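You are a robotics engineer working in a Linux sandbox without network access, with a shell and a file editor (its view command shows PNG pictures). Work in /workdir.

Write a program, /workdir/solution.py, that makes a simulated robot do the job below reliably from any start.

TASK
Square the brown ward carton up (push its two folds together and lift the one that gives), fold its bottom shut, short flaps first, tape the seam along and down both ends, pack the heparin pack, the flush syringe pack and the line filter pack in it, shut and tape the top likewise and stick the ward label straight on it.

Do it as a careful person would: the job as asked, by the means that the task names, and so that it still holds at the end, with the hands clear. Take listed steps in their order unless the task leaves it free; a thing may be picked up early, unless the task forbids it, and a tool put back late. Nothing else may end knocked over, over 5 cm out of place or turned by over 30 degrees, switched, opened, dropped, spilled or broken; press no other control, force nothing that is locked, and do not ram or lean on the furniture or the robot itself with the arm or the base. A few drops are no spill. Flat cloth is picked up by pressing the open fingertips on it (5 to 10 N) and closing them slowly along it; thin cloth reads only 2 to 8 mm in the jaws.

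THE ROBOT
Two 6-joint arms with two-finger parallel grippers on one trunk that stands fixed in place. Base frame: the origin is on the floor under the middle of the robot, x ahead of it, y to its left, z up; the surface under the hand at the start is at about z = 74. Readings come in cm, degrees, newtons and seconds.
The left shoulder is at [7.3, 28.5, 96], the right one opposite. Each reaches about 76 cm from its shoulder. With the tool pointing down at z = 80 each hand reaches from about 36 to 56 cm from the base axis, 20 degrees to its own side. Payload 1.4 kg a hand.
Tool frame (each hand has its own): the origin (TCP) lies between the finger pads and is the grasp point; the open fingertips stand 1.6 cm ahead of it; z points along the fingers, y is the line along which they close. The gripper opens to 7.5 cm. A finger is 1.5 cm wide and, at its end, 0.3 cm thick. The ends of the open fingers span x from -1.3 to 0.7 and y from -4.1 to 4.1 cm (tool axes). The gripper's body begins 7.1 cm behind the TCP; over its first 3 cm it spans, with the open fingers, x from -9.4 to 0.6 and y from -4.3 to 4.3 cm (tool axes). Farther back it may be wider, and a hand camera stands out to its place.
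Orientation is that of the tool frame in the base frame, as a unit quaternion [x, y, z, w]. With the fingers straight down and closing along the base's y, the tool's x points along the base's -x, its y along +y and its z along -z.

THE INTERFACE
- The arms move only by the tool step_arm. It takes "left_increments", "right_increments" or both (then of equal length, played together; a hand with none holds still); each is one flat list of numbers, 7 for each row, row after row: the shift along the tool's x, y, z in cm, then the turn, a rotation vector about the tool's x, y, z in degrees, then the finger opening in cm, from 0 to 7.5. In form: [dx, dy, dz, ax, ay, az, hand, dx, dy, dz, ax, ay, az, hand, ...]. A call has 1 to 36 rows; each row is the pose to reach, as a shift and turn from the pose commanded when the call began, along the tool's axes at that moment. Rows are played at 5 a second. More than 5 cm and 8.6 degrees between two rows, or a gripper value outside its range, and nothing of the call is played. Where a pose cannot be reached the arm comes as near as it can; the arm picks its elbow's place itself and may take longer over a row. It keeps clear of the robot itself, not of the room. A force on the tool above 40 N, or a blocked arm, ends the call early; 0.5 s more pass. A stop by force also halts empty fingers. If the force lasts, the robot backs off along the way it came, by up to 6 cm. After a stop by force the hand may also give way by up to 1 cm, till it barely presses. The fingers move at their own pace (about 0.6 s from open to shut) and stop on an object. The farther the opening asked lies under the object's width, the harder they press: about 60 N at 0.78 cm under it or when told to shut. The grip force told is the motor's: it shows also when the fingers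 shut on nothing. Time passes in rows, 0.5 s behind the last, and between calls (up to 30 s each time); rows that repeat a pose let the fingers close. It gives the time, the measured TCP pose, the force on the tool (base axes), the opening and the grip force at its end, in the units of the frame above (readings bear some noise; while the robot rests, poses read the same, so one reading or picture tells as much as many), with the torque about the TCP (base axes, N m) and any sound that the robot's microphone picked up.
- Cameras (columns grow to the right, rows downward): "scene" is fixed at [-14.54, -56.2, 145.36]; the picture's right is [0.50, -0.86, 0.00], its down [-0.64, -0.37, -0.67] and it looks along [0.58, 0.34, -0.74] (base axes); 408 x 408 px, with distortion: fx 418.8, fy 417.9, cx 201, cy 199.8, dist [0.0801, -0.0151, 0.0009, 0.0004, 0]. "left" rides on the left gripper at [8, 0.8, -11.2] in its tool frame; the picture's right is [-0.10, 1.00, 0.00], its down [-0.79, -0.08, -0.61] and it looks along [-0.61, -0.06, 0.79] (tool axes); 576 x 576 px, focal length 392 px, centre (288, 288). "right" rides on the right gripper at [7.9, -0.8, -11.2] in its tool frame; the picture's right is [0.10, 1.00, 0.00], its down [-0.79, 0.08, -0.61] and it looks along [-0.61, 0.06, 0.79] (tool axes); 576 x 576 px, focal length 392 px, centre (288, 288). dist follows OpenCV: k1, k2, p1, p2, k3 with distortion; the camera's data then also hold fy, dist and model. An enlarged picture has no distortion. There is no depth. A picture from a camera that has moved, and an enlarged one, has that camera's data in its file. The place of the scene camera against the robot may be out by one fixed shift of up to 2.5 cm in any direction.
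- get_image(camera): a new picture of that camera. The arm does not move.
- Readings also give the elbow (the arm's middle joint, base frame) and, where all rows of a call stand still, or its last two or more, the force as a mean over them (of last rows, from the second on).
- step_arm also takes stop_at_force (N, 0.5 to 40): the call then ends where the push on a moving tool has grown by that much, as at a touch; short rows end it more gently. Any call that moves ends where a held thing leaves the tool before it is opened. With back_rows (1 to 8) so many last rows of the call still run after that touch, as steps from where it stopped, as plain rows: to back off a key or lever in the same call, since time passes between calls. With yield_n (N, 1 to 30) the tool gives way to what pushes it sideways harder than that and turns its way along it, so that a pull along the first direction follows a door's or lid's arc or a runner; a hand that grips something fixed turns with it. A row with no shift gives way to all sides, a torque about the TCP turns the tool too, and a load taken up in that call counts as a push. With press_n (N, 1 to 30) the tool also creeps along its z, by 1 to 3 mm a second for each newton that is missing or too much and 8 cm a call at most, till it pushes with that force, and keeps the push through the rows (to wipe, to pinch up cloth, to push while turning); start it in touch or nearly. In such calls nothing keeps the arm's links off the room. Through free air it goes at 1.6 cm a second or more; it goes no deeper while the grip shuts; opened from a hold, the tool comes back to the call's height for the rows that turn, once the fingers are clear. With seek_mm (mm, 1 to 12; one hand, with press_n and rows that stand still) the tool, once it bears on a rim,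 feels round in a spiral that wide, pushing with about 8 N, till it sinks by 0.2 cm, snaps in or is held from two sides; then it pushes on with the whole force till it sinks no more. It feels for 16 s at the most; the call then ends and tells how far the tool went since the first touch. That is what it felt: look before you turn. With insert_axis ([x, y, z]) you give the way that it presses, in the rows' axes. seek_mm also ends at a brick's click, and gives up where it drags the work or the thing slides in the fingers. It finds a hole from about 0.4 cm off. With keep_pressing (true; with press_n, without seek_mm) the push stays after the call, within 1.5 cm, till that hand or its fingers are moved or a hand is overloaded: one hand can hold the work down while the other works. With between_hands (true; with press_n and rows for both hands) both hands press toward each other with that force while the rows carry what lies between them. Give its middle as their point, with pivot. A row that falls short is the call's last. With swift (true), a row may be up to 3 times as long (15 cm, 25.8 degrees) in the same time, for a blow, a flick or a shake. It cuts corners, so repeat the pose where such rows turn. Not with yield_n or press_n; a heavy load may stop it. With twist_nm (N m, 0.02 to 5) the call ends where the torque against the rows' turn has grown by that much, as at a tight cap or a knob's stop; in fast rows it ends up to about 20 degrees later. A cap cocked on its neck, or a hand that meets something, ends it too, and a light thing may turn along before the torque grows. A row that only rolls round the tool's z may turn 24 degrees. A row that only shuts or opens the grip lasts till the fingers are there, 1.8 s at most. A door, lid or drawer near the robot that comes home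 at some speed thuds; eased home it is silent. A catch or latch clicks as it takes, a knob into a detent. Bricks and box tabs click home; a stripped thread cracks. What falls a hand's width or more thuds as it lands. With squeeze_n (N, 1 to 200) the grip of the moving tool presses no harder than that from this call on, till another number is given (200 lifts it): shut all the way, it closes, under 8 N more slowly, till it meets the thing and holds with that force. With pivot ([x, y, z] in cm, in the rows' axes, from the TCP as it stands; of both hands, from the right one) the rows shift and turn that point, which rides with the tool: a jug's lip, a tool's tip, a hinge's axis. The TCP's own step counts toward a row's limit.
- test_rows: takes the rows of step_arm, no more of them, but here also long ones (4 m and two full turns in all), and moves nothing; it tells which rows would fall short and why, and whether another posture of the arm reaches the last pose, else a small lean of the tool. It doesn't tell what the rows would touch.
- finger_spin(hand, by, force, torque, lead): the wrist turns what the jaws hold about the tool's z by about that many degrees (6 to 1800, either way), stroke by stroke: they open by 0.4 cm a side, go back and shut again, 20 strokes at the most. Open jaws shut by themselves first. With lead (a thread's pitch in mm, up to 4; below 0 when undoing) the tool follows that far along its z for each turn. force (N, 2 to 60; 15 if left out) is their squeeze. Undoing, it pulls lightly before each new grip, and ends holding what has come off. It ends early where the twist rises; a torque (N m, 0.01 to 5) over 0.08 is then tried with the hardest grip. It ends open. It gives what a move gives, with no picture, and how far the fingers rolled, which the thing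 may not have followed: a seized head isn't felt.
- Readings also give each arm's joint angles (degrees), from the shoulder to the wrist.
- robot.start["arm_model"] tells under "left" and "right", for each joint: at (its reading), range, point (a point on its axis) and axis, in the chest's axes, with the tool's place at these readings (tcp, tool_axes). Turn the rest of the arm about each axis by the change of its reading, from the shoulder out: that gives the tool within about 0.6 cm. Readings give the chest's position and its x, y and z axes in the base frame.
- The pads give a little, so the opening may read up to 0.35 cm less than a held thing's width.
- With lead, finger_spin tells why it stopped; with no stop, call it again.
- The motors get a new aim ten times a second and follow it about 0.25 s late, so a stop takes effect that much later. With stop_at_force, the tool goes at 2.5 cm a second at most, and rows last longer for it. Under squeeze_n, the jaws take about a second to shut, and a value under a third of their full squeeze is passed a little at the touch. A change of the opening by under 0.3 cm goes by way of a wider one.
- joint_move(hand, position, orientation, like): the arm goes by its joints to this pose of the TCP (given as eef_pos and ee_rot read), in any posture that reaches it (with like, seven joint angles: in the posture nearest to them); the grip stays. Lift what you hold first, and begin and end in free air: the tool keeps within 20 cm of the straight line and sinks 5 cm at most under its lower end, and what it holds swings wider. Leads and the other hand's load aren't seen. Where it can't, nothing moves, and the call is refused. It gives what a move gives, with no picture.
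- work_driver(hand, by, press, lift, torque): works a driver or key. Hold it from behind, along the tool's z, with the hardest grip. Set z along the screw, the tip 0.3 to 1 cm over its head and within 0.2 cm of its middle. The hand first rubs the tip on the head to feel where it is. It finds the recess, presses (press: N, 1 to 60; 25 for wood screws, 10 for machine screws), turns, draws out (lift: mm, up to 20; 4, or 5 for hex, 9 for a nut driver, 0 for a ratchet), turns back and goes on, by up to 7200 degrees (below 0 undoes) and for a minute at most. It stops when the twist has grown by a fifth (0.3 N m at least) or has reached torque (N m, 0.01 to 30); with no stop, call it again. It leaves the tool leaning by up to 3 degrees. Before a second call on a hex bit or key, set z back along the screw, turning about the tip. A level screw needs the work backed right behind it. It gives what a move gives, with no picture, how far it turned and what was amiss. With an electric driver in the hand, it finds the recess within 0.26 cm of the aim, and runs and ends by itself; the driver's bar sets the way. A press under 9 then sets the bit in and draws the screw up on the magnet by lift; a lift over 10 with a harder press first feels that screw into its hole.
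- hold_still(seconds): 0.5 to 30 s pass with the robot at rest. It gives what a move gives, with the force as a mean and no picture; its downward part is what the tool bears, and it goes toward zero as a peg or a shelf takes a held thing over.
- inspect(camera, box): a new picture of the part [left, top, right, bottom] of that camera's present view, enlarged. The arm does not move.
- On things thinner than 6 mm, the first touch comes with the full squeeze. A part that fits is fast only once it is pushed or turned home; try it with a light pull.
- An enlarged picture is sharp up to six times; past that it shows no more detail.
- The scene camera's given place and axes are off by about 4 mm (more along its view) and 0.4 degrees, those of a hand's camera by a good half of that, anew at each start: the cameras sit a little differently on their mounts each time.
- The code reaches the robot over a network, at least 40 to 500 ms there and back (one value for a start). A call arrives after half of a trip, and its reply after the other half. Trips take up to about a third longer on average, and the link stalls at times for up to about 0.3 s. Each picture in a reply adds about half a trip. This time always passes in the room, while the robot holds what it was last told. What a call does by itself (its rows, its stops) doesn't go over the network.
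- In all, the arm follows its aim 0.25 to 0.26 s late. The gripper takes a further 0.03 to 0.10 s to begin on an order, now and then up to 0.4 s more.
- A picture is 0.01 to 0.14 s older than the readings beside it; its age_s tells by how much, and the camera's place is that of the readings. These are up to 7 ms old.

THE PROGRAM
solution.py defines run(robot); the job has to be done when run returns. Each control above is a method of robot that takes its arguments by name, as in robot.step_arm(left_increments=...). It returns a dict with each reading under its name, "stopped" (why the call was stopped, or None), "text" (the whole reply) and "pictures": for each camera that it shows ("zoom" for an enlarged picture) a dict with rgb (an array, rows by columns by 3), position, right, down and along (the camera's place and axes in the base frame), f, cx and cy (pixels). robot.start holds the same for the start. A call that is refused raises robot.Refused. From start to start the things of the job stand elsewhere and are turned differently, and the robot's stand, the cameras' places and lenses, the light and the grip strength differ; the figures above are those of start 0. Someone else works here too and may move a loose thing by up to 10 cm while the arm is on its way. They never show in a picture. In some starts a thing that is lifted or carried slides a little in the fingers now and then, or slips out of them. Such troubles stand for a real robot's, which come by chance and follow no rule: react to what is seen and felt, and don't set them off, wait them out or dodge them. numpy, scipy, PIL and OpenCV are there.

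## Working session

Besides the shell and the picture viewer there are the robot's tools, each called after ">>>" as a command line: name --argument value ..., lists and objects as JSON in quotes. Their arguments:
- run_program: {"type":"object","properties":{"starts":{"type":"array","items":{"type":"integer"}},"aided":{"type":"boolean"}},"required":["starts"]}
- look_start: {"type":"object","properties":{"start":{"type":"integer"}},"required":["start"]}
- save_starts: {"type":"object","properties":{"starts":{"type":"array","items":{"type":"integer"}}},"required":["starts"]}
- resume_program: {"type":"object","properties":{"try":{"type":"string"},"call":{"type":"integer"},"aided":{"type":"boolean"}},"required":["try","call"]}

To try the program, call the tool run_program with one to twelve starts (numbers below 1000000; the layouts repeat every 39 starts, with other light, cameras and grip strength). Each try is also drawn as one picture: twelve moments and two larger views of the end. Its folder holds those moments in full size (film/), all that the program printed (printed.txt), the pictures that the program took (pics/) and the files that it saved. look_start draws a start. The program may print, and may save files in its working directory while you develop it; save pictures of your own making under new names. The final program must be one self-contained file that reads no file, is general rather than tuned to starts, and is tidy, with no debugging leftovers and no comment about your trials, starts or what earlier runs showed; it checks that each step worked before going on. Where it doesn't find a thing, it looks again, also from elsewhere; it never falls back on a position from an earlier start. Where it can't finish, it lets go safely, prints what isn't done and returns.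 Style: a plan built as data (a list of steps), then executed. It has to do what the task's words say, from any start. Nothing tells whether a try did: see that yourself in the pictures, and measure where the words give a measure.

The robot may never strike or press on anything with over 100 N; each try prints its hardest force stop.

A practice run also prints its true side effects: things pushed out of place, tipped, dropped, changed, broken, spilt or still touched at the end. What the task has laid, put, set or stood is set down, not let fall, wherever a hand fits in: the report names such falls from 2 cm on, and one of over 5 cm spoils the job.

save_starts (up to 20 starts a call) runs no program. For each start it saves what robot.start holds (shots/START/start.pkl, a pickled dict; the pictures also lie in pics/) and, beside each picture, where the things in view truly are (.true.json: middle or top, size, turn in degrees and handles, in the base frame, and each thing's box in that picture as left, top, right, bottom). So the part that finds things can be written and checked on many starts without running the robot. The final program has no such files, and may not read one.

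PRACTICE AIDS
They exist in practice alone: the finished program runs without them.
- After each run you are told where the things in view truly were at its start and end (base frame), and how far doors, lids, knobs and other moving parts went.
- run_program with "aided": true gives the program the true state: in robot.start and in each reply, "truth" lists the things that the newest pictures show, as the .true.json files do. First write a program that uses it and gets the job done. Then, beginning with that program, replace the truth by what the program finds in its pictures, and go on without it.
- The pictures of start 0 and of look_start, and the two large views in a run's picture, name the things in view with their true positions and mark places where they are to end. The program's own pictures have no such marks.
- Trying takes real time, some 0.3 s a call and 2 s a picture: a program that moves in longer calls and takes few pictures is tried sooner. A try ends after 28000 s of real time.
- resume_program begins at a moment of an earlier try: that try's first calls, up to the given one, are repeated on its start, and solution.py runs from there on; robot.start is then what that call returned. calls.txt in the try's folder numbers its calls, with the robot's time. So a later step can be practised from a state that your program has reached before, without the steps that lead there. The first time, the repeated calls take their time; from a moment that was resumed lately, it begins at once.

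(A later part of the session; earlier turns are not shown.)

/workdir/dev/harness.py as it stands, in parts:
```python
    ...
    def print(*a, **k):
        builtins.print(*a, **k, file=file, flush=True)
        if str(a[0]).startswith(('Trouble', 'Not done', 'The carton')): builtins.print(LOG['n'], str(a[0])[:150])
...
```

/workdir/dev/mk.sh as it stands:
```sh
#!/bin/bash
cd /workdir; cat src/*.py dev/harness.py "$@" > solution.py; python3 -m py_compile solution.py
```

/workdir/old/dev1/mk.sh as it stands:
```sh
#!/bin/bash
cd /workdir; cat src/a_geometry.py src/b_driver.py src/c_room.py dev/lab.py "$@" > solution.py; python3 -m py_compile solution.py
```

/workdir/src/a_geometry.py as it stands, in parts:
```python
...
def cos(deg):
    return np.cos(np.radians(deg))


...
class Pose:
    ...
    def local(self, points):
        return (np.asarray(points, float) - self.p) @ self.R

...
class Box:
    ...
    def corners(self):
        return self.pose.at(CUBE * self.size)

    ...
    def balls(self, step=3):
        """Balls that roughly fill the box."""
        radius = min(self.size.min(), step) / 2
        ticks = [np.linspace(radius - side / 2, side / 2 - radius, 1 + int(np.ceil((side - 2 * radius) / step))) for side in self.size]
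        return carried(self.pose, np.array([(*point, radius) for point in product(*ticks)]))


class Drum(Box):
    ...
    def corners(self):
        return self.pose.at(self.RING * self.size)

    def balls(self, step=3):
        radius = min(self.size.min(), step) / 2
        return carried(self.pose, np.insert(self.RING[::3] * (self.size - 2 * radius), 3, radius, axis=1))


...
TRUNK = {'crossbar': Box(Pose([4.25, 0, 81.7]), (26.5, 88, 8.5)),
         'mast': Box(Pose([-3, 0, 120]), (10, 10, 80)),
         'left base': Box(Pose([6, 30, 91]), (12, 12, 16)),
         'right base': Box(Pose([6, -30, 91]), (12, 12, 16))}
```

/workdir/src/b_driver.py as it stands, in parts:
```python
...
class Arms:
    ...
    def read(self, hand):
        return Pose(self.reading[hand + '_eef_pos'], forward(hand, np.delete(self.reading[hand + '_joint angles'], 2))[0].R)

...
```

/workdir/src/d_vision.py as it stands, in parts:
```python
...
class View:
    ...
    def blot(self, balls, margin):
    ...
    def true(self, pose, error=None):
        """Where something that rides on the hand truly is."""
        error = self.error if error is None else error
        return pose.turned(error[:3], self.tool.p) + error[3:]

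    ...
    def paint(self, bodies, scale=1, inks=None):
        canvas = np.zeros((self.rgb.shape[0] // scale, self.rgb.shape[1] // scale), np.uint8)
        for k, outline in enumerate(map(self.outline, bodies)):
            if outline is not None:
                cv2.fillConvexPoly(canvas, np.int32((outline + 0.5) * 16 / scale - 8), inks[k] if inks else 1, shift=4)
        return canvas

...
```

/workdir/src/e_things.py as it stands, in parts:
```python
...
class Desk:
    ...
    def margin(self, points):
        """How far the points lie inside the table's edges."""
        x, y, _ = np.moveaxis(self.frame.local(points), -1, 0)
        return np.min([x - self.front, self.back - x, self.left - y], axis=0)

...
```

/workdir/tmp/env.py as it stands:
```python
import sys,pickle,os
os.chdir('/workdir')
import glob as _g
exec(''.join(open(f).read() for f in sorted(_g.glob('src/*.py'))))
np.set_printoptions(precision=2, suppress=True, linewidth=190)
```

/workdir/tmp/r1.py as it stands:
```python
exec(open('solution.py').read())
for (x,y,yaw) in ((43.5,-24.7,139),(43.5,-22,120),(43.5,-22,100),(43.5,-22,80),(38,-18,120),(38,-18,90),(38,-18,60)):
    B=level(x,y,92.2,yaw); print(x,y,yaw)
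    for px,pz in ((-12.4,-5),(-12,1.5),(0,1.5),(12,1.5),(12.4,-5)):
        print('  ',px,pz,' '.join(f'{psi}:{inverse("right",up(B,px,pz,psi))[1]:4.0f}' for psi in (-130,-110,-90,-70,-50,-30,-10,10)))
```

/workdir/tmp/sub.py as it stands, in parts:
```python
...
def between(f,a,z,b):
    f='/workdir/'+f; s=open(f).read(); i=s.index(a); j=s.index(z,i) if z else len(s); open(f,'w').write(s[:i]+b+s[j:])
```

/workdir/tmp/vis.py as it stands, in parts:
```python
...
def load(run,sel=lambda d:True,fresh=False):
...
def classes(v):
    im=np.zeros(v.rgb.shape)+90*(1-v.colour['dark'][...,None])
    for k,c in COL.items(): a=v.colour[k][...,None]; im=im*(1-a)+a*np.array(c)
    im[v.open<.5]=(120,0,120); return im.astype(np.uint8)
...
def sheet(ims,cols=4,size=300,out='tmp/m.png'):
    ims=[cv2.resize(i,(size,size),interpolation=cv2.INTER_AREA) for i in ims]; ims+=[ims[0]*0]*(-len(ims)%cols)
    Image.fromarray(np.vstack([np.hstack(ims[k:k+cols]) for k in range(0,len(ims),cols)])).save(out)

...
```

```bash
cd /workdir && cat > tmp/t6.py <<'E'
exec(open('/workdir/tmp/vis.py').read())
V=load('runs/093_start19',lambda d:d['n']==710)
v=V[0]
print(v.hand, v.rec['other'][-10:].round(1), v.camera.p)
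a=v.rgb.copy(); a[v.blot(v.rec['other'][-10:],1.5)>0]//=2
b=v.rgb.copy(); b[v.blot(v.rec['other'][:-10],1.5)>0]//=2
c=v.rgb.copy(); c[v.paint([box.corners() for box in TRUNK.values()])>0]//=2
sheet([v.rgb,classes(v),a,b,c,np.uint8(np.dstack([v.colour['pale']]*3)*255)],3,330)
E
python3 tmp/t6.py
```

```text
left [[ 31.6   3.6  89.8   3.3]
 [ 29.5   0.8  90.4   3.2]
 [ 27.4  -1.9  90.9   3.9]
 [ 28.1  -1.1  98.2   4. ]
 [ 25.4  -4.5 102.7   3.5]
 [ 22.8  -8.  107.3   3.5]
 [ 20.1 -11.5 111.8   3.5]
 [ 17.4 -15.  116.3   3.5]
 [ 12.8 -21.  107.2   4.5]
 [ 15.2 -18.  111.8   4.5]] [ 40.58   3.24 103.01]
```

View /workdir/tmp/m.png

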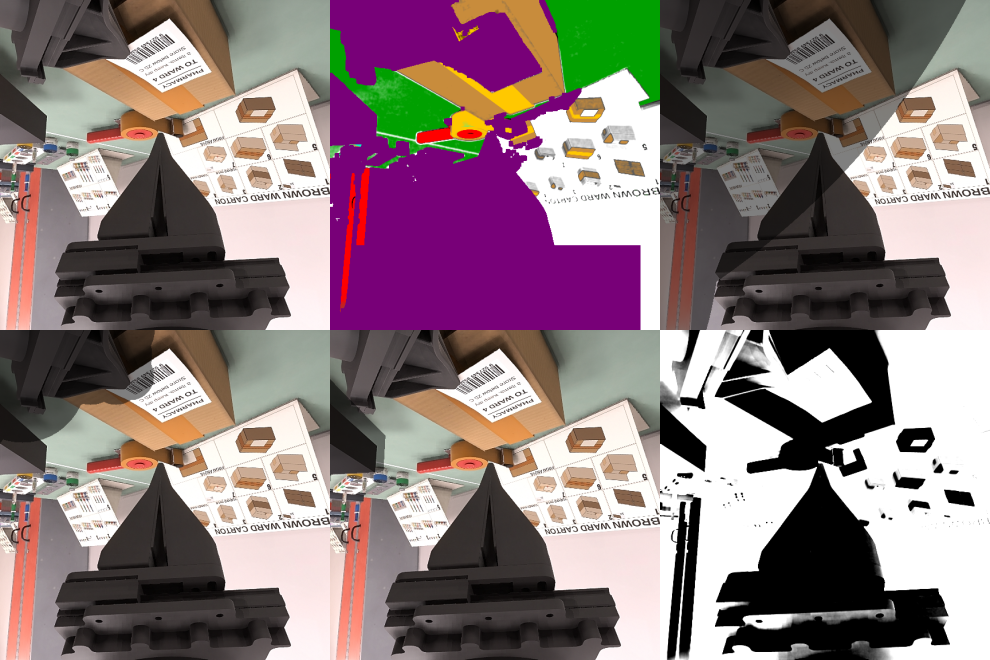

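```bash
cd /workdir && cat > tmp/e1.py <<'E'
from sub import *
between('src/d_vision.py','    def blot(self, balls, margin):','    def true(self, pose',
'''    def blot(self, balls, margin):
        """The pixels that look at these balls, grown by a margin."""
        places, (rows, columns) = self.camera.local(balls[:, :3]), self.light.shape
        rays = np.insert((np.dstack(np.mgrid[2:rows:4, 2:columns:4][::-1]) - self.centre) / self.focal, 2, 1, axis=-1)
        distances = np.linalg.norm(places, axis=1)
        angles = np.arcsin(np.minimum((balls[:, 3] + margin) / distances, 0.9)) + 0.025
        hits = rays @ places.T > np.linalg.norm(rays, axis=-1, keepdims=True) * distances * np.cos(angles)
        return cv2.resize(np.uint8(hits.any(axis=-1)), (columns, rows), interpolation=cv2.INTER_NEAREST)

''')
E
cat tmp/sub.py; cat tmp/env.py; PYTHONPATH=tmp python3 tmp/e1.py && sed -n 40,56p src/d_vision.py && python3 tmp/t6.py && python3 tmp/t5.py
```

```text
def sub(f,a,b):
    f='/workdir/'+f; s=open(f).read(); assert a in s,(f,a); open(f,'w').write(s.replace(a,b,1))
def between(f,a,z,b):
    f='/workdir/'+f; s=open(f).read(); i=s.index(a); j=s.index(z,i) if z else len(s); open(f,'w').write(s[:i]+b+s[j:])
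import sys,pickle,os
os.chdir('/workdir')
import glob as _g
exec(''.join(open(f).read() for f in sorted(_g.glob('src/*.py'))))
np.set_printoptions(precision=2, suppress=True, linewidth=190)
            'white': ramp(np.hypot(warm - 0.17, cool - 0.05), 0.17, 0.11) * ramp(self.light, -0.3, -0.1),
            'pale': ramp(self.orange, 0.45, 0.3) * ramp(self.light, -1.0, -0.7),
            'dark': 1 - ramp(self.light, -0.85, -0.6)}
        self.colour['pack'] = (1 - self.colour['table']) * (1 - self.colour['card']) * ramp(self.light, -0.85, -0.6)
        plain = self.colour['table'] + self.colour['card'] + self.colour['tape'] + self.colour['red'] < 0.5
        robot = (self.paint([box.corners() for box in TRUNK.values()]) | self.blot(other_balls[-10:], 1.5)) & plain
        robot |= self.blot(other_balls[:-10], 1.5) & plain & (self.light < -0.15)
        fingers = self.blot(arm_balls(hand, self.tool, width)[:20], 1.3) & (self.light < -0.7)
        fingers[430:, 40:540] = 1
        robot = cv2.morphologyEx(robot | fingers, cv2.MORPH_OPEN, np.ones((3, 3)))
        self.open = 1 - cv2.dilate(robot, np.ones((5, 5))).astype(np.float32)

    def blot(self, balls, margin):
        """The pixels that look at these balls, grown by a margin."""
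        places, (rows, columns) = self.camera.local(balls[:, :3]), self.light.shape
        rays = np.insert((np.dstack(np.mgrid[2:rows:4, 2:columns:4][::-1]) - self.centre) / self.focal, 2, 1, axis=-1)
        distances = np.linalg.norm(places, axis=1)
left [[ 31.6   3.6  89.8   3.3]
 [ 29.5   0.8  90.4   3.2]
 [ 27.4  -1.9  90.9   3.9]
 [ 28.1  -1.1  98.2   4. ]
 [ 25.4  -4.5 102.7   3.5]
 [ 22.8  -8.  107.3   3.5]
 [ 20.1 -11.5 111.8   3.5]
 [ 17.4 -15.  116.3   3.5]
 [ 12.8 -21.  107.2   4.5]
 [ 15.2 -18.  111.8   4.5]] [ 40.58   3.24 103.01]
093_start19 703    label seen [ -0.5   -2.91  93.24  40.39 -23.03 122.08] [0.31 0.13 2.16] 37 0.95 ('true', array([ 0.9, -3.1,  1.3]), 92, 11, [85.0, 87.2], True)
093_start19 710    label seen [  1.23  -3.06  90.14  40.23 -22.94 122.82] [0.18 0.1  1.6 ] 52 0.95 ('true', array([ 2.8, -3.2,  1.2]), 89, 10, [85.0, 87.0], True)
093_start16 714    label seen [  0.17  -4.2  106.78  40.23 -22.49 122.76] [0.33 0.12 2.13] 36 0.72 ('true', array([ 0.9, -4.2,  1.2]), 112, 3, [85.0, 87.1], True)
093_start14 732    label seen [ -0.68   2.83  91.81  41.18 -23.33 123.27] [0.25 0.09 1.41] 34 0.77 ('true', array([0.2, 2.7, 1.3]), 92, 10, [84.9, 87.2], True)
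093_start15 694    label seen [ -0.53   3.07  92.16  41.22 -24.31 123.13] [0.28 0.09 1.57] 29 0.71 ('true', array([-0.1,  2.9,  1.2]), 92, 9, [84.9, 87.0], True)
093_start12 848    label seen [  0.1    2.83  83.38  40.03 -21.08 127.55] [0.12 0.09 1.22] 60 0.98 ('true', array([0.4, 3. , 0.9]), 84, 5, [85.0, 86.5], True)
093_start12 851    label seen [  0.27   2.64  88.18  40.2  -21.35 127.77] [0.13 0.09 1.2 ] 58 0.98 ('true', array([0.5, 2.8, 1. ]), 89, 6, [85.0, 86.6], True)
093_start20 707    label seen [  1.09   2.51  91.41  41.18 -23.66 122.58] [0.19 0.11 1.81] 38 0.83 ('true', array([1.7, 2.4, 1.2]), 92, 9, [84.9, 87.0], True)
   carton [ 33.7 -19.7  92.2  -0.   -0.9  -0.    0.   -2.4] 197 0.92 ('miss', array([1. , 0.4, 0.9]), 'bbf=90 fbf=90 lbf=90 lw=88 rbf=90 rw=88')
7.7 [0.33 0.43 0.66]
   carton [ 30.2 -18.  101.7  -0.8  -2.6   2.9   2.3   0.4] 75 0.33 ('miss', array([-2.6,  2.1, 10.4]), 'bbf=90 fbf=90 lbf=90 lw=88 rbf=90 rw=88')
17.8 [0.34 0.3  0.77]
   carton [ 28.2 -19.7  92.2  -0.7  -0.    2.    2.8  -1.1] 95 0.38 ('miss', array([-4.6,  0.3,  0.9]), 'bbf=90 fbf=90 lbf=90 lw=88 rbf=90 rw=88')
10.8 [0.43 0.4  0.77]
   carton [ 33.4 -19.6  92.1  -0.8   0.    0.    1.1  -0.7] 216 0.87 ('miss', array([0.7, 0.4, 0.8]), 'fbf=90 lw=88 rw=88')
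7.7 [0.34 0.37 0.67]
   carton [ 21.3 -16.   77.    0.1   0.    0.    0.    1.2] 18 0.14 ('miss', array([-11.4,   4. , -14.3]), 'fbf=90 lw=88 rw=88')
17.8 [0.36 0.68 0.83]
   carton [ 28.5 -19.7  92.    8.2   1.    0.   -0.6  -0.6] 103 0.39 ('miss', array([-4.3,  0.4,  0.7]), 'fbf=90 lw=88 rw=88')
10.8 [0.4  0.38 0.77]
   carton [ 33.8 -19.8  92.3   1.2  -0.4   0.4  -0.3  -1.7] 196 0.94 ('miss', array([1. , 0.2, 1. ]), 'bbf=90 fbf=90 lw=88 rbf=90 rw=88')
7.7 [0.33 0.35 0.63]
   carton [ 30.9 -19.5  92.    0.1   0.3   0.    1.9  -0.3] 75 0.26 ('miss', array([-1.8,  0.5,  0.7]), 'bbf=90 fbf=90 lw=88 rbf=90 rw=88')
17.8 [0.37 0.33 0.88]
   carton [ 29.  -18.2  89.3   3.8  -1.1   0.6  -9.    1.8] 81 0.39 ('miss', array([-3.8,  1.9, -2. ]), 'bbf=90 fbf=90 lw=88 rbf=90 rw=88')
10.8 [0.4  0.42 0.87]
   carton [ 40.9 -26.8 109.4  -2.6  86.7  87.6  90.   90.7] 254 0.92 ('miss', array([0.4, 0.5, 1.3]), 'bbf=90 fbf=90 lbf=90 lw=87 rbf=90 rw=88')
   carton [ 46.8 -26.9 109.3  -0.   -0.1   0.    0.4   0.9] 85 0.45 ('miss', array([6.3, 0.4, 1.3]), 'bbf=90 fbf=90 lbf=90 lw=87 rbf=90 rw=88')
   carton [ 41.5 -26.5 107.8   2.    0.2  -0.9   2.4   1. ] 213 0.97 ('miss', array([0.4, 0.7, 0.9]), 'bbf=90 fbf=90 lbf=90 lw=87 rbf=90 rw=87')
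   carton [ 46.9 -25.8 108.7  -1.9  -5.7   0.    1.1  -1.4] 119 0.54 ('miss', array([5.9, 1.4, 1.8]), 'bbf=90 fbf=90 lbf=90 lw=87 rbf=90 rw=87')
```

View /workdir/tmp/m.png

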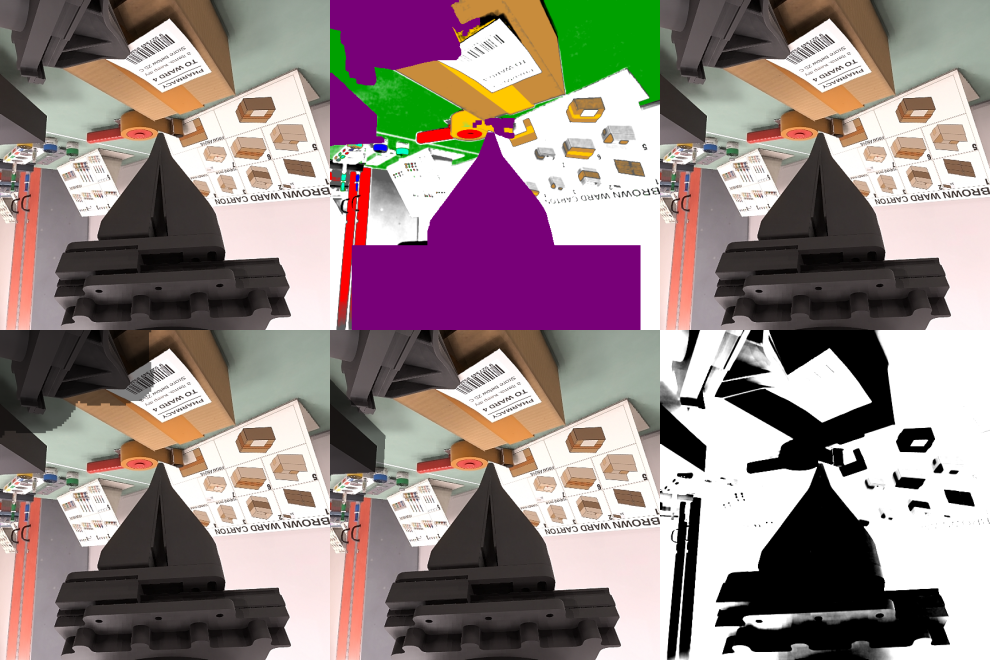

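```bash
cd /workdir && dev/mk.sh dev/r1.py && cat dev/dry.py && (OMP_NUM_THREADS=1 timeout 560 python3 dev/dry.py 24 26 27 28 > tmp/dA.txt 2>&1 & OMP_NUM_THREADS=1 timeout 560 python3 dev/dry.py 29 30 33 34 > tmp/dB.txt 2>&1; wait); cut -c1-220 tmp/dA.txt tmp/dB.txt | tail -80
```

```text
"""kinematic dry run with the truth in place of vision: python3 dev/dry.py [-v] START..."""
import sys,pickle,io,contextlib,os
os.chdir('/workdir'); exec(open('solution.py').read())
LAY=pickle.load(open('tmp/lay.pkl','rb'))
class Fake:
    class Refused(Exception): pass
    def __init__(s,n):
        s.start=pickle.load(open(f'shots/{n}/start.pkl','rb')); s.n=0; s.msgs=[]
        s.P={h:forward(h,np.delete(s.start[h+'_joint angles'],2))[0] for h in SIDE}; s.g={h:7.5 for h in SIDE}
    def reply(s):
        r={'text':'t: 0','stopped':None,'pictures':{}}
        for h in SIDE: r.update({h+'_eef_pos':s.P[h].p,h+'_joint angles':np.insert(inverse(h,s.P[h])[0],2,0),h+'_gripper_width':max(s.g[h],getattr(s,'floor',0)*(h=='right')*(len(s.job.load[h])>0)),h+'_ft_force':np.zeros(3),h+'_ft_torque':np.zeros(3)})
        return r
    def step_arm(s,**k):
        s.n+=1; rows={h:np.reshape(k[h+'_increments'],(-1,7)) for h in SIDE if h+'_increments' in k}; P0=dict(s.P); worst={}
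        W=Obstacles({**TRUNK,**s.job.things,'table':Box(Pose([40,0,69]),(200,200,8))},('flat','carton','what may')+('gun',)*(sys._getframe(4).f_code.co_name in('grip','move')))
        for i in range(len(next(iter(rows.values())))):
            for h,r in rows.items():
                P=P0[h]@Pose(r[i,:3],turn(r[i,3:6])); d,a=P.gap(s.P[h]); s.P[h]=P; s.g[h]=r[i,6]
                c={'reach':inverse(h,P)[1]/5-.3,'row':min(5-d,8.6-a)}
                B=s.job.balls(h,P,r[i,6]); tip=np.linalg.norm(B[:,:3]-P.p,axis=1)<2+r[i,6]/2
                g,n=W.nearest(B[~tip]); c[n]=g
                c['arm']=between(B,arm_balls(OTHER[h],s.P[OTHER[h]],s.g[OTHER[h]]))-2
                for n,v in c.items():
                    if v<min(0,worst.get((h,n),0)): worst[h,n]=v
        if worst:
            st=[f for f in traceback.extract_stack() if f.name not in('call','play','move','step_arm','travel','arrive')][-1]
            s.msgs.append(f'{st.name}:{st.lineno} '+', '.join(f'{h[0]} {n} {v:.1f}' for (h,n),v in worst.items()))
        return s.reply()
    def other(s,**k): s.n+=1; return s.reply()
    get_image=inspect=hold_still=other
def peek(*a,**k): pass
truth=carton_miss=gun_miss=label_miss=label_on=peek
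def snapshot(job,k): pickle.dump(({a:b for a,b in job.__dict__.items() if a!='robot'},job.robot.P,job.robot.g),open(f'tmp/dry/{n}_{k}.pkl','wb'))
FROM,TO=int(os.environ.get('FROM',0)),int(os.environ.get('TO',99))
exec(open('dev/fake.py').read())
verbose='-v' in sys.argv
for n in [int(a) for a in sys.argv[1:] if a!='-v'] or [n for n in LAY if FULL(LAY[n])]:
    f=Fake(n); f.job=Dry(f); f.job.truth=LAY[n]; out=io.StringIO(); t=time.time(); LOG['n']=0
    if FROM:
        if not os.path.exists(f'tmp/dry/{n}_{FROM}.pkl'): print(n,'no state'); continue
        d,f.P,f.g=pickle.load(open(f'tmp/dry/{n}_{FROM}.pkl','rb')); f.job.__dict__.update(d)
    with contextlib.redirect_stdout(sys.stdout if verbose else out):
        for k,(w,name,*a) in list(enumerate(PLAN))[FROM:TO]:
            LOG['step']=name
            try: getattr(f.job,name)(*a)
            except Trouble as e: print('TROUBLE',k,name,e,[f'{q.name}:{q.lineno}' for q in traceback.extract_tb(e.__traceback__)][2:]); break
            snapshot(f.job,k+1)
    L=out.getvalue().splitlines(); keep=[l.strip()[:220] for l in L if 'TROUBLE' in l or (os.environ.get('SHOW') and any(w in l for w in os.environ['SHOW'].split(',')))]
    print(n,getattr(f.job,'site',''),f.n,getattr(f,'tests',0),f'{time.time()-t:.0f}s',sum('slide' in l for l in L),'|'.join(keep),'|'.join(dict.fromkeys(f.msgs))[:400],flush=True)
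24 [ 41. -24. 124.] 478 19 53s 2  run_gun:2010 r arm -1.1|run_gun:2010 r arm -1.2|grip:415 r arm -0.3|insist:275 r arm -0.0
26 [ 41. -24. 124.] 473 19 50s 2  run_gun:2010 r arm -1.1|roll:32 r arm -0.0|roll:32 r arm -0.1|run_gun:2010 r arm -1.3
27 [ 41. -24. 124.] 466 22 50s 0  run_gun:2010 r arm -1.1|roll:32 r arm -0.0|roll:32 r arm -0.1|run_gun:2010 r arm -1.3
28 [ 39.5 -24.  124. ] 484 20 63s 4  run_gun:2010 r arm -0.9|run_gun:2010 r arm -1.0
29 [ 41. -24. 124.] 470 25 55s 4  run_gun:2010 r arm -1.1|roll:32 r arm -0.0|roll:32 r arm -0.1|run_gun:2010 r arm -1.3
30 [ 39.5 -18.  124. ] 484 15 74s 4  take:1803 r crossbar -1.7|turn_gun:1853 r crossbar -0.9|roll:32 r arm -0.5|roll:32 r arm -0.4|roll:32 r arm -0.3|roll:32 r arm -0.1|roll:32 r arm -0.2|run_gun:2010 r arm -1.7|turn_gun
33 [ 39.5 -21.  124. ] 485 22 64s 3  roll:32 r arm -0.3|roll:32 r arm -0.1|roll:32 r arm -0.4|roll:32 r arm -0.0|run_gun:2010 r arm -1.4
34 [ 41. -24. 124.] 472 20 52s 2  run_gun:2010 r arm -1.1|roll:32 r arm -0.0|run_gun:2010 r arm -1.3
```

```bash
cd /workdir && cp solution.py old/sol_094.py
```

```text
(no output)
```

>>> run_program --starts '[24,25,26,27,28,29,30,31,32,33,34,35]' --aided true

```text
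start 24: the program ran to its end; ended at 399 s after 96 calls; force stops 0; side effects: none; picture: runs/094_start24/film.png
truly, at the start (base frame, cm): brown ward carton middle [34.3, -22.3, 74.2], turned -142.0 degrees; heparin pack middle [44.3, 4.0, 76.1], turned 35.0 degrees; brown ward carton inside top [31.4, -18.6, 81.8], turned -142.0 degrees; flush syringe pack middle [54.1, -7.2, 75.8], turned 84.0 degrees; line filter pack middle [55.8, 9.6, 76.0], turned 172.0 degrees; ward label middle [72.1, -22.7, 81.5], turned -109.0 degrees; brown ward carton back wall middle [22.6, -31.6, 75.1], turned to 178.0 degrees (shut 90.0, open 0.0); brown ward carton back top flap middle [28.3, -38.8, 75.1], turned to 0.0 degrees (shut 90.0, open 0.0); brown ward carton front top flap middle [40.0, -29.5, 74.2], turned to 0.0 degrees (shut 90.0, open 0.0); brown ward carton left wall middle [37.1, -20.1, 74.8], turned to 2.0 degrees (shut 90.0, open 0.0); brown ward carton left top flap middle [42.5, -27.0, 74.8], turned to 0.0 degrees (shut 90.0, open 0.0); brown ward carton back bottom flap middle [16.9, -24.5, 75.1], turned to 0.0 degrees (shut 90.0, open 0.0); brown ward carton front bottom flap middle [28.6, -15.2, 74.2], turned to 0.0 degrees (shut 90.0, open 0.0); brown ward carton left bottom flap middle [31.6, -13.3, 74.8], turned to 0.0 degrees (shut 90.0, open 0.0); red tape gun middle [10.3, -51.4, 76.9], turned -16.0 degrees; carton leaflet middle [58.6, -54.3, 87.3], turned -139.0 degrees
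truly, at the end (base frame, cm): brown ward carton middle [34.3, -22.3, 74.2], turned -142.0 degrees; heparin pack middle [44.3, 4.0, 76.1], turned 35.0 degrees; brown ward carton inside top [31.4, -18.6, 81.8], turned -142.0 degrees; flush syringe pack middle [54.1, -7.2, 75.8], turned 84.0 degrees; line filter pack middle [55.8, 9.6, 76.0], turned 172.0 degrees; ward label middle [72.1, -22.7, 81.5], turned -109.0 degrees; red tape gun middle [10.3, -51.4, 76.9], turned -16.0 degrees; brown ward carton right top flap middle [25.3, -40.7, 74.4], turned to -0.0 degrees (shut 90.0, open 0.0); brown ward carton back top flap middle [28.3, -38.8, 75.1], turned to 0.0 degrees (shut 90.0, open 0.0); brown ward carton back wall middle [22.6, -31.6, 75.1], turned to 178.0 degrees (shut 90.0, open 0.0); brown ward carton back bottom flap middle [16.9, -24.5, 75.1], turned to 0.0 degrees (shut 90.0, open 0.0); blue band vial middle [0.2, -68.1, 77.5], turned -165.0 degrees; green band vial middle [5.7, -73.6, 77.5], turned -125.0 degrees; brown ward carton front top flap middle [40.0, -29.5, 74.2], turned to 0.0 degrees (shut 90.0, open 0.0); brown ward carton left top flap middle [42.5, -27.0, 74.8], turned to 0.0 degrees (shut 90.0, open 0.0); brown ward carton left wall middle [37.1, -20.1, 74.8], turned to 2.0 degrees (shut 90.0, open 0.0)
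truly, parts that move: brown ward carton back wall turns from 90 (shut) to 0 (open) degrees: 178 at the start, 178 to 178 on the way, 178 at the end; brown ward carton back top flap turns from 90 (shut) to 0 (open) degrees: 0 at the start, 0 to 0 on the way, 0 at the end; brown ward carton front top flap turns from 90 (shut) to 0 (open) degrees: 0 at the start, 0 to 0 on the way, 0 at the end; brown ward carton left wall turns from 90 (shut) to 0 (open) degrees: 2 at the start, 2 to 2 on the way, 2 at the end; brown ward carton left top flap turns from 90 (shut) to 0 (open) degrees: 0 at the start, 0 to 0 on the way, 0 at the end; brown ward carton back bottom flap turns from 90 (shut) to 0 (open) degrees: 0 at the start, 0 to 0 on the way, 0 at the end; brown ward carton front bottom flap turns from 90 (shut) to 0 (open) degrees: 0 at the start, 0 to 0 on the way, 0 at the end; brown ward carton left bottom flap turns from 90 (shut) to 0 (open) degrees: 0 at the start, 0 to 0 on the way, 0 at the end
30 Trouble while trying to find the things: could not find: flush syringe pack
62 Trouble while trying to find the things: could not find: flush syringe pack
94 Trouble while trying to find the things: could not find: flush syringe pack
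96 Not done: find the things; square the carton up; lay the tape gun ready; fold the bottom's short flaps; fold the bottom's long flaps; tape the bottom;

start 25: the program ran to its end; ended at 1767 s after 821 calls; force stops 0; side effects: none; picture: runs/094_start25/film.png
truly, at the start (base frame, cm): brown ward carton middle [29.7, -30.7, 74.2], turned -122.0 degrees; heparin pack middle [34.0, -4.2, 76.1], turned -126.0 degrees; brown ward carton inside top [25.7, -28.2, 81.8], turned -122.0 degrees; flush syringe pack middle [50.7, -3.8, 75.8], turned 31.0 degrees; line filter pack middle [54.1, -23.6, 76.0], turned 146.0 degrees; ward label middle [59.8, -8.6, 81.5], turned -135.0 degrees; brown ward carton left top flap middle [39.0, -32.3, 74.8], turned to 0.0 degrees (shut 90.0, open 0.0); brown ward carton front top flap middle [37.5, -35.5, 74.2], turned to 0.0 degrees (shut 90.0, open 0.0); brown ward carton left wall middle [31.5, -27.7, 74.8], turned to 2.0 degrees (shut 90.0, open 0.0); brown ward carton back top flap middle [29.6, -48.3, 75.1], turned to 0.0 degrees (shut 90.0, open 0.0); brown ward carton back wall middle [21.8, -43.4, 75.1], turned to 178.0 degrees (shut 90.0, open 0.0); brown ward carton left bottom flap middle [24.1, -23.1, 74.8], turned to 0.0 degrees (shut 90.0, open 0.0); brown ward carton front bottom flap middle [21.9, -25.9, 74.2], turned to 0.0 degrees (shut 90.0, open 0.0); brown ward carton right top flap middle [27.4, -51.0, 74.4], turned to -0.0 degrees (shut 90.0, open 0.0); brown ward carton right wall middle [19.9, -46.5, 74.4], turned to 2.0 degrees (shut 90.0, open 0.0); brown ward carton back bottom flap middle [14.0, -38.6, 75.1], turned to 0.0 degrees (shut 90.0, open 0.0)
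truly, at the end (base frame, cm): brown ward carton middle [33.7, -27.7, 79.5], turned -76.0 degrees; ward label middle [29.1, -28.5, 85.1], turned -165.0 degrees; brown ward carton right top flap middle [27.9, -36.8, 84.5], turned to 89.7 degrees (shut 90.0, open 0.0); brown ward carton back top flap middle [22.5, -30.6, 84.9], turned to 89.5 degrees (shut 90.0, open 0.0); brown ward carton right wall middle [28.8, -40.5, 79.5], turned to 89.3 degrees (shut 90.0, open 0.0); brown ward carton back wall middle [18.8, -31.5, 79.5], turned to 90.7 degrees (shut 90.0, open 0.0); red tape gun middle [4.9, -59.9, 76.9], turned -16.0 degrees; brown ward carton front top flap middle [30.0, -28.6, 84.8], turned to 90.0 degrees (shut 90.0, open 0.0); brown ward carton left top flap middle [24.5, -22.4, 84.5], turned to 89.7 degrees (shut 90.0, open 0.0); brown ward carton left wall middle [23.6, -18.7, 79.5], turned to 89.3 degrees (shut 90.0, open 0.0); carton leaflet middle [57.7, -50.6, 87.3], turned -137.0 degrees
truly, parts that move: brown ward carton left top flap turns from 90 (shut) to 0 (open) degrees: 0 at the start, -0.1 to 135.8 on the way, 89.7 at the end; brown ward carton front top flap turns from 90 (shut) to 0 (open) degrees: 0 at the start, -1.9 to 90.4 on the way, 90 at the end; brown ward carton left wall turns from 90 (shut) to 0 (open) degrees: 2 at the start, 2 to 135 on the way, 89.3 at the end; brown ward carton back top flap turns from 90 (shut) to 0 (open) degrees: 0 at the start, -4.3 to 90.4 on the way, 89.5 at the end; brown ward carton back wall turns from 90 (shut) to 0 (open) degrees: 178 at the start, 45 to 178 on the way, 90.7 at the end; brown ward carton left bottom flap turns from 90 (shut) to 0 (open) degrees: 0 at the start, -45.8 to 147.8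 on the way, 89.9 at the end; brown ward carton front bottom flap turns from 90 (shut) to 0 (open) degrees: 0 at the start, 0 to 90.4 on the way, 90 at the end; brown ward carton right top flap turns from 90 (shut) to 0 (open) degrees: -0 at the start, -0 to 133.8 on the way, 89.7 at the end
772 Trouble while trying to stick the label on: the label has not stayed on the carton
797 Trouble while trying to stick the label on: right hand out of reach, approached as far as the arm can: row 24 (row 24: the arm would meet the robot's 
820 Trouble while trying to stick the label on: right hand out of reach, approached as far as the arm can: row 24 (row 24: the arm would meet the robot's 
821 Not done: stick the label on; put the tape gun back; clear the hands

start 26: the program ran to its end; ended at 1702 s after 821 calls; force stops 1, the hardest at 42 N; side effects: none; picture: runs/094_start26/film.png
truly, at the start (base frame, cm): brown ward carton middle [44.0, -22.0, 74.2], turned -142.0 degrees; heparin pack middle [56.4, 9.6, 76.1], turned -4.0 degrees; brown ward carton inside top [41.1, -18.3, 81.8], turned -142.0 degrees; flush syringe pack middle [66.0, 2.4, 75.8], turned 68.0 degrees; line filter pack middle [52.4, -2.7, 76.0], turned 129.0 degrees; ward label middle [77.3, -9.2, 81.5], turned -148.0 degrees; brown ward carton back wall middle [32.1, -31.1, 75.1], turned to 178.0 degrees (shut 90.0, open 0.0); brown ward carton back bottom flap middle [26.6, -23.9, 75.1], turned to 0.0 degrees (shut 90.0, open 0.0); brown ward carton back top flap middle [37.7, -38.4, 75.1], turned to 0.0 degrees (shut 90.0, open 0.0); brown ward carton front bottom flap middle [38.4, -14.8, 74.2], turned to 0.0 degrees (shut 90.0, open 0.0); brown ward carton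 left wall middle [46.8, -19.8, 74.8], turned to 2.0 degrees (shut 90.0, open 0.0); brown ward carton left bottom flap middle [41.4, -12.9, 74.8], turned to 0.0 degrees (shut 90.0, open 0.0); brown ward carton front top flap middle [49.6, -29.2, 74.2], turned to 0.0 degrees (shut 90.0, open 0.0); brown ward carton left top flap middle [52.1, -26.8, 74.8], turned to 0.0 degrees (shut 90.0, open 0.0); red tape gun middle [16.4, -50.6, 76.9], turned -22.0 degrees; carton leaflet middle [62.9, -54.7, 87.3], turned -147.0 degrees
truly, at the end (base frame, cm): brown ward carton middle [33.9, -28.3, 79.5], turned -75.0 degrees; ward label middle [28.9, -29.4, 85.1], turned -164.0 degrees; brown ward carton right top flap middle [28.4, -37.4, 84.4], turned to 89.8 degrees (shut 90.0, open 0.0); brown ward carton back top flap middle [22.7, -31.3, 84.9], turned to 89.6 degrees (shut 90.0, open 0.0); red tape gun middle [23.1, -52.1, 76.9], turned -12.0 degrees; brown ward carton back wall middle [19.0, -32.3, 79.5], turned to 90.2 degrees (shut 90.0, open 0.0); brown ward carton right wall middle [29.4, -41.1, 79.5], turned to 89.8 degrees (shut 90.0, open 0.0); brown ward carton front top flap middle [30.2, -29.3, 84.8], turned to 90.1 degrees (shut 90.0, open 0.0); yellow band vial middle [1.8, -62.6, 77.5], turned -105.0 degrees; brown ward carton left top flap middle [24.5, -23.2, 84.4], turned to 89.8 degrees (shut 90.0, open 0.0); red band vial middle [-3.8, -57.1, 77.5], turned -145.0 degrees; blue band vial middle [7.3, -68.1, 77.5], turned -165.0 degrees; green band vial middle [12.8, -73.6, 77.5], turned -125.0 degrees; brown ward carton left wall middle [23.5, -19.5, 79.5], turned to 89.8 degrees (shut 90.0, open 0.0); green vial adapter middle [-10.8, -64.8, 75.7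], turned 45.0 degrees
truly, parts that move: brown ward carton back wall turns from 90 (shut) to 0 (open) degrees: 178 at the start, 45 to 178 on the way, 90.2 at the end; brown ward carton back bottom flap turns from 90 (shut) to 0 (open) degrees: 0 at the start, 0 to 90.4 on the way, 90 at the end; brown ward carton back top flap turns from 90 (shut) to 0 (open) degrees: 0 at the start, -1.6 to 90.4 on the way, 89.6 at the end; brown ward carton front bottom flap turns from 90 (shut) to 0 (open) degrees: 0 at the start, 0 to 90.4 on the way, 89.9 at the end; brown ward carton left wall turns from 90 (shut) to 0 (open) degrees: 2 at the start, 2 to 135 on the way, 89.8 at the end; brown ward carton left bottom flap turns from 90 (shut) to 0 (open) degrees: 0 at the start, -45.4 to 151.6 on the way, 89.7 at the end; brown ward carton front top flap turns from 90 (shut) to 0 (open) degrees: 0 at the start, -1.5 to 90.4 on the way, 90.1 at the end; brown ward carton left top flap turns from 90 (shut) to 0 (open) degrees: 0 at the start, 0 to 135.5 on the way, 89.8 at the end
422 Trouble while trying to pack the line filter pack: stopped in row 8 (right hand): the held thing left the tool; the commanded pose is now the measured
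770 Trouble while trying to stick the label on: the label has not stayed on the carton
795 Trouble while trying to stick the label on: right hand out of reach, approached as far as the arm can: row 1 (row 1: the arm would meet the robot's bo
819 Trouble while trying to stick the label on: right hand out of reach, approached as far as the arm can: row 23 (row 23: the arm would meet the robot's 
821 Not done: stick the label on; put the tape gun back; clear the hands

start 27: the program ran to its end; ended at 892 s after 428 calls; force stops 0; side effects: none; picture: runs/094_start27/film.png
truly, at the start (base frame, cm): brown ward carton middle [48.2, -28.9, 74.2], turned -142.0 degrees; heparin pack middle [48.9, -6.4, 76.1], turned -54.0 degrees; brown ward carton inside top [45.3, -25.2, 81.8], turned -142.0 degrees; flush syringe pack middle [58.8, -11.5, 75.8], turned -139.0 degrees; line filter pack middle [62.5, -18.8, 76.0], turned -136.0 degrees; ward label middle [77.5, -25.9, 81.5], turned -135.0 degrees; brown ward carton back bottom flap middle [30.7, -30.9, 75.1], turned to 0.0 degrees (shut 90.0, open 0.0); brown ward carton back wall middle [36.3, -38.1, 75.1], turned to 178.0 degrees (shut 90.0, open 0.0); brown ward carton back top flap middle [41.9, -45.3, 75.1], turned to 0.0 degrees (shut 90.0, open 0.0); brown ward carton front bottom flap middle [42.6, -21.7, 74.2], turned to 0.0 degrees (shut 90.0, open 0.0); brown ward carton left bottom flap middle [45.6, -19.9, 74.8], turned to 0.0 degrees (shut 90.0, open 0.0); brown ward carton left wall middle [51.0, -26.8, 74.8], turned to 2.0 degrees (shut 90.0, open 0.0); brown ward carton front top flap middle [53.8, -36.1, 74.2], turned to 0.0 degrees (shut 90.0, open 0.0); brown ward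 carton left top flap middle [56.3, -33.7, 74.8], turned to 0.0 degrees (shut 90.0, open 0.0); red tape gun middle [22.2, -58.8, 76.9], turned -48.0 degrees; carton leaflet middle [62.5, -63.4, 87.3], turned -137.0 degrees
truly, at the end (base frame, cm): brown ward carton middle [36.5, -28.3, 86.9], turned -55.0 degrees; heparin pack middle [50.4, -4.4, 76.1], turned -54.0 degrees; brown ward carton inside top [42.8, -23.9, 91.6], turned -55.0 degrees; flush syringe pack middle [58.8, -11.5, 75.8], turned -139.0 degrees; line filter pack middle [62.5, -18.8, 76.0], turned -136.0 degrees; ward label middle [77.5, -25.9, 81.5], turned -135.0 degrees; brown ward carton front bottom flap middle [38.7, -26.8, 95.0], turned to 44.2 degrees (shut 90.0, open 0.0); brown ward carton front top flap middle [36.6, -28.3, 77.8], turned to 0.7 degrees (shut 90.0, open 0.0); brown ward carton right bottom flap middle [47.2, -30.0, 91.9], turned to 88.2 degrees (shut 90.0, open 0.0); red band vial middle [-3.8, -64.1, 77.5], turned -145.0 degrees; yellow band vial middle [1.8, -69.7, 77.5], turned -105.0 degrees; brown ward carton left bottom flap middle [38.6, -18.0, 92.0], turned to 87.4 degrees (shut 90.0, open 0.0); brown ward carton right wall middle [49.3, -33.1, 86.9], turned to 88.9 degrees (shut 90.0, open 0.0); blue band vial middle [7.3, -75.2, 77.5], turned -165.0 degrees; brown ward carton left wall middle [36.4, -14.9, 86.9], turned to 88.9 degrees (shut 90.0, open 0.0); brown ward carton back bottom flap middle [47.0, -21.2, 94.9], turned to 44.3 degrees (shut 90.0, open 0.0)
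truly, parts that move: brown ward carton back bottom flap turns from 90 (shut) to 0 (open) degrees: 0 at the start, -1.5 to 78.6 on the way, 44.3 at the end; brown ward carton back wall turns from 90 (shut) to 0 (open) degrees: 178 at the start, 45 to 178 on the way, 91.1 at the end; brown ward carton back top flap turns from 90 (shut) to 0 (open) degrees: 0 at the start, -0.5 to 1.9 on the way, 0.7 at the end; brown ward carton front bottom flap turns from 90 (shut) to 0 (open) degrees: 0 at the start, -0.1 to 78.5 on the way, 44.2 at the end; brown ward carton left bottom flap turns from 90 (shut) to 0 (open) degrees: 0 at the start, -46.9 to 147.5 on the way, 87.4 at the end; brown ward carton left wall turns from 90 (shut) to 0 (open) degrees: 2 at the start, 2 to 135 on the way, 88.9 at the end; brown ward carton front top flap turns from 90 (shut) to 0 (open) degrees: 0 at the start, -0.2 to 0.9 on the way, 0.7 at the end; brown ward carton left top flap turns from 90 (shut) to 0 (open) degrees: 0 at the start, 0 to 0.1 on the way, 0.1 at the end
241 Trouble while trying to fold the bottom's short flaps: the near flap does not fold
370 Trouble while trying to tape the bottom: stopped in row 3 (right hand): the held thing left the tool; the commanded pose is now the measured one
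406 Trouble while trying to tape the bottom: there is no way to slide the tape gun
427 Trouble while trying to tape the bottom: the tape gun is nowhere to be seen
428 Not done: tape the bottom; turn the carton over; find a place for packing; pack the heparin pack; pack the flush syringe pack; pack the line filter pa

start 28: the program ran to its end; ended at 1658 s after 777 calls; force stops 0; side effects: heparin pack was let fall 2 cm into its place; picture: runs/094_start28/film.png
truly, at the start (base frame, cm): brown ward carton middle [34.1, -24.3, 74.2], turned -148.0 degrees; heparin pack middle [61.1, 2.1, 76.1], turned 62.0 degrees; brown ward carton inside top [31.6, -20.3, 81.8], turned -148.0 degrees; flush syringe pack middle [55.1, -16.0, 75.8], turned 29.0 degrees; line filter pack middle [48.0, -1.9, 76.0], turned 132.0 degrees; ward label middle [73.0, -13.7, 81.5], turned -153.0 degrees; brown ward carton back wall middle [21.4, -32.2, 75.1], turned to 178.0 degrees (shut 90.0, open 0.0); brown ward carton back top flap middle [26.1, -40.0, 75.1], turned to 0.0 degrees (shut 90.0, open 0.0); brown ward carton front top flap middle [38.9, -32.1, 74.2], turned to 0.0 degrees (shut 90.0, open 0.0); brown ward carton left top flap middle [41.7, -29.9, 74.8], turned to 0.0 degrees (shut 90.0, open 0.0); brown ward carton left wall middle [37.1, -22.5, 74.8], turned to 2.0 degrees (shut 90.0, open 0.0); brown ward carton back bottom flap middle [16.6, -24.4, 75.1], turned to 0.0 degrees (shut 90.0, open 0.0); brown ward carton front bottom flap middle [29.3, -16.5, 74.2], turned to 0.0 degrees (shut 90.0, open 0.0); brown ward carton left bottom flap middle [32.5, -15.0, 74.8], turned to 0.0 degrees (shut 90.0, open 0.0); red tape gun middle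 [11.0, -54.2, 76.9], turned -28.0 degrees; carton leaflet middle [54.9, -52.1, 87.3], turned -134.0 degrees
truly, at the end (base frame, cm): brown ward carton middle [43.4, -18.7, 79.5], turned -52.0 degrees; ward label middle [39.3, -21.5, 85.0], turned -140.0 degrees; red tape gun middle [10.7, -53.4, 76.9], turned -27.0 degrees; brown ward carton back wall middle [31.2, -28.1, 79.5], turned to 90.3 degrees (shut 90.0, open 0.0); brown ward carton back top flap middle [34.3, -25.8, 84.8], turned to 90.0 degrees (shut 90.0, open 0.0); yellow band vial middle [-5.3, -62.6, 77.5], turned -105.0 degrees; blue band vial middle [0.2, -68.1, 77.5], turned -165.0 degrees; brown ward carton right top flap middle [41.8, -29.2, 84.4], turned to 89.9 degrees (shut 90.0, open 0.0); green band vial middle [5.7, -73.6, 77.5], turned -125.0 degrees; brown ward carton left top flap middle [32.8, -17.6, 84.4], turned to 89.9 degrees (shut 90.0, open 0.0); brown ward carton right wall middle [44.1, -32.2, 79.5], turned to 89.7 degrees (shut 90.0, open 0.0); brown ward carton front top flap middle [40.3, -21.0, 84.8], turned to 90.2 degrees (shut 90.0, open 0.0); brown ward carton left wall middle [30.5, -14.5, 79.5], turned to 89.7 degrees (shut 90.0, open 0.0); carton leaflet middle [54.9, -52.1, 87.3], turned -134.0 degrees
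truly, parts that move: brown ward carton back wall turns from 90 (shut) to 0 (open) degrees: 178 at the start, 45 to 178 on the way, 90.3 at the end; brown ward carton back top flap turns from 90 (shut) to 0 (open) degrees: 0 at the start, -1.8 to 90.4 on the way, 90 at the end; brown ward carton front top flap turns from 90 (shut) to 0 (open) degrees: 0 at the start, -1.9 to 90.4 on the way, 90.2 at the end; brown ward carton left top flap turns from 90 (shut) to 0 (open) degrees: 0 at the start, -0.5 to 135.5 on the way, 89.9 at the end; brown ward carton left wall turns from 90 (shut) to 0 (open) degrees: 2 at the start, 2 to 135 on the way, 89.7 at the end; brown ward carton back bottom flap turns from 90 (shut) to 0 (open) degrees: 0 at the start, -0.1 to 90.4 on the way, 90 at the end; brown ward carton front bottom flap turns from 90 (shut) to 0 (open) degrees: 0 at the start, 0 to 90.4 on the way, 90 at the end; brown ward carton left bottom flap turns from 90 (shut) to 0 (open) degrees: 0 at the start, -46 to 151.1 on the way, 89.7 at the end
215 Trouble while trying to tape the bottom: right hand out of reach, approached as far as the arm can: row 23 (row 23: the arm would meet the robot's bod
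777 The carton is packed, taped and labelled.

start 29: the program ran to its end; ended at 1577 s after 764 calls; force stops 0; side effects: none; picture: runs/094_start29/film.png
truly, at the start (base frame, cm): heparin pack middle [37.8, -8.6, 76.1], turned 130.0 degrees; brown ward carton inside top [32.9, -24.4, 81.8], turned -135.0 degrees; flush syringe pack middle [59.7, -6.7, 75.8], turned -74.0 degrees; line filter pack middle [60.1, -24.3, 76.0], turned 6.0 degrees; ward label middle [70.1, -17.8, 81.5], turned -135.0 degrees; brown ward carton front top flap middle [42.7, -34.2, 74.2], turned to 0.0 degrees (shut 90.0, open 0.0); brown ward carton left top flap middle [44.9, -31.4, 74.8], turned to 0.0 degrees (shut 90.0, open 0.0); brown ward carton left wall middle [38.7, -25.2, 74.8], turned to 2.0 degrees (shut 90.0, open 0.0); brown ward carton back top flap middle [32.1, -44.8, 75.1], turned to 0.0 degrees (shut 90.0, open 0.0); brown ward carton back wall middle [25.6, -38.3, 75.1], turned to 178.0 degrees (shut 90.0, open 0.0); brown ward carton front bottom flap middle [29.7, -21.3, 74.2], turned to 0.0 degrees (shut 90.0, open 0.0); brown ward carton left bottom flap middle [32.5, -19.1, 74.8], turned to 0.0 degrees (shut 90.0, open 0.0); brown ward carton back bottom flap middle [19.1, -31.9, 75.1], turned to 0.0 degrees (shut 90.0, open 0.0); carton leaflet middle [59.1, -61.2, 87.3], turned -135.0 degrees; red tape gun middle [9.5, -59.2, 76.9], turned -35.0 degrees; label feeder middle [72.0, -19.7, 77.7], turned -135.0 degrees
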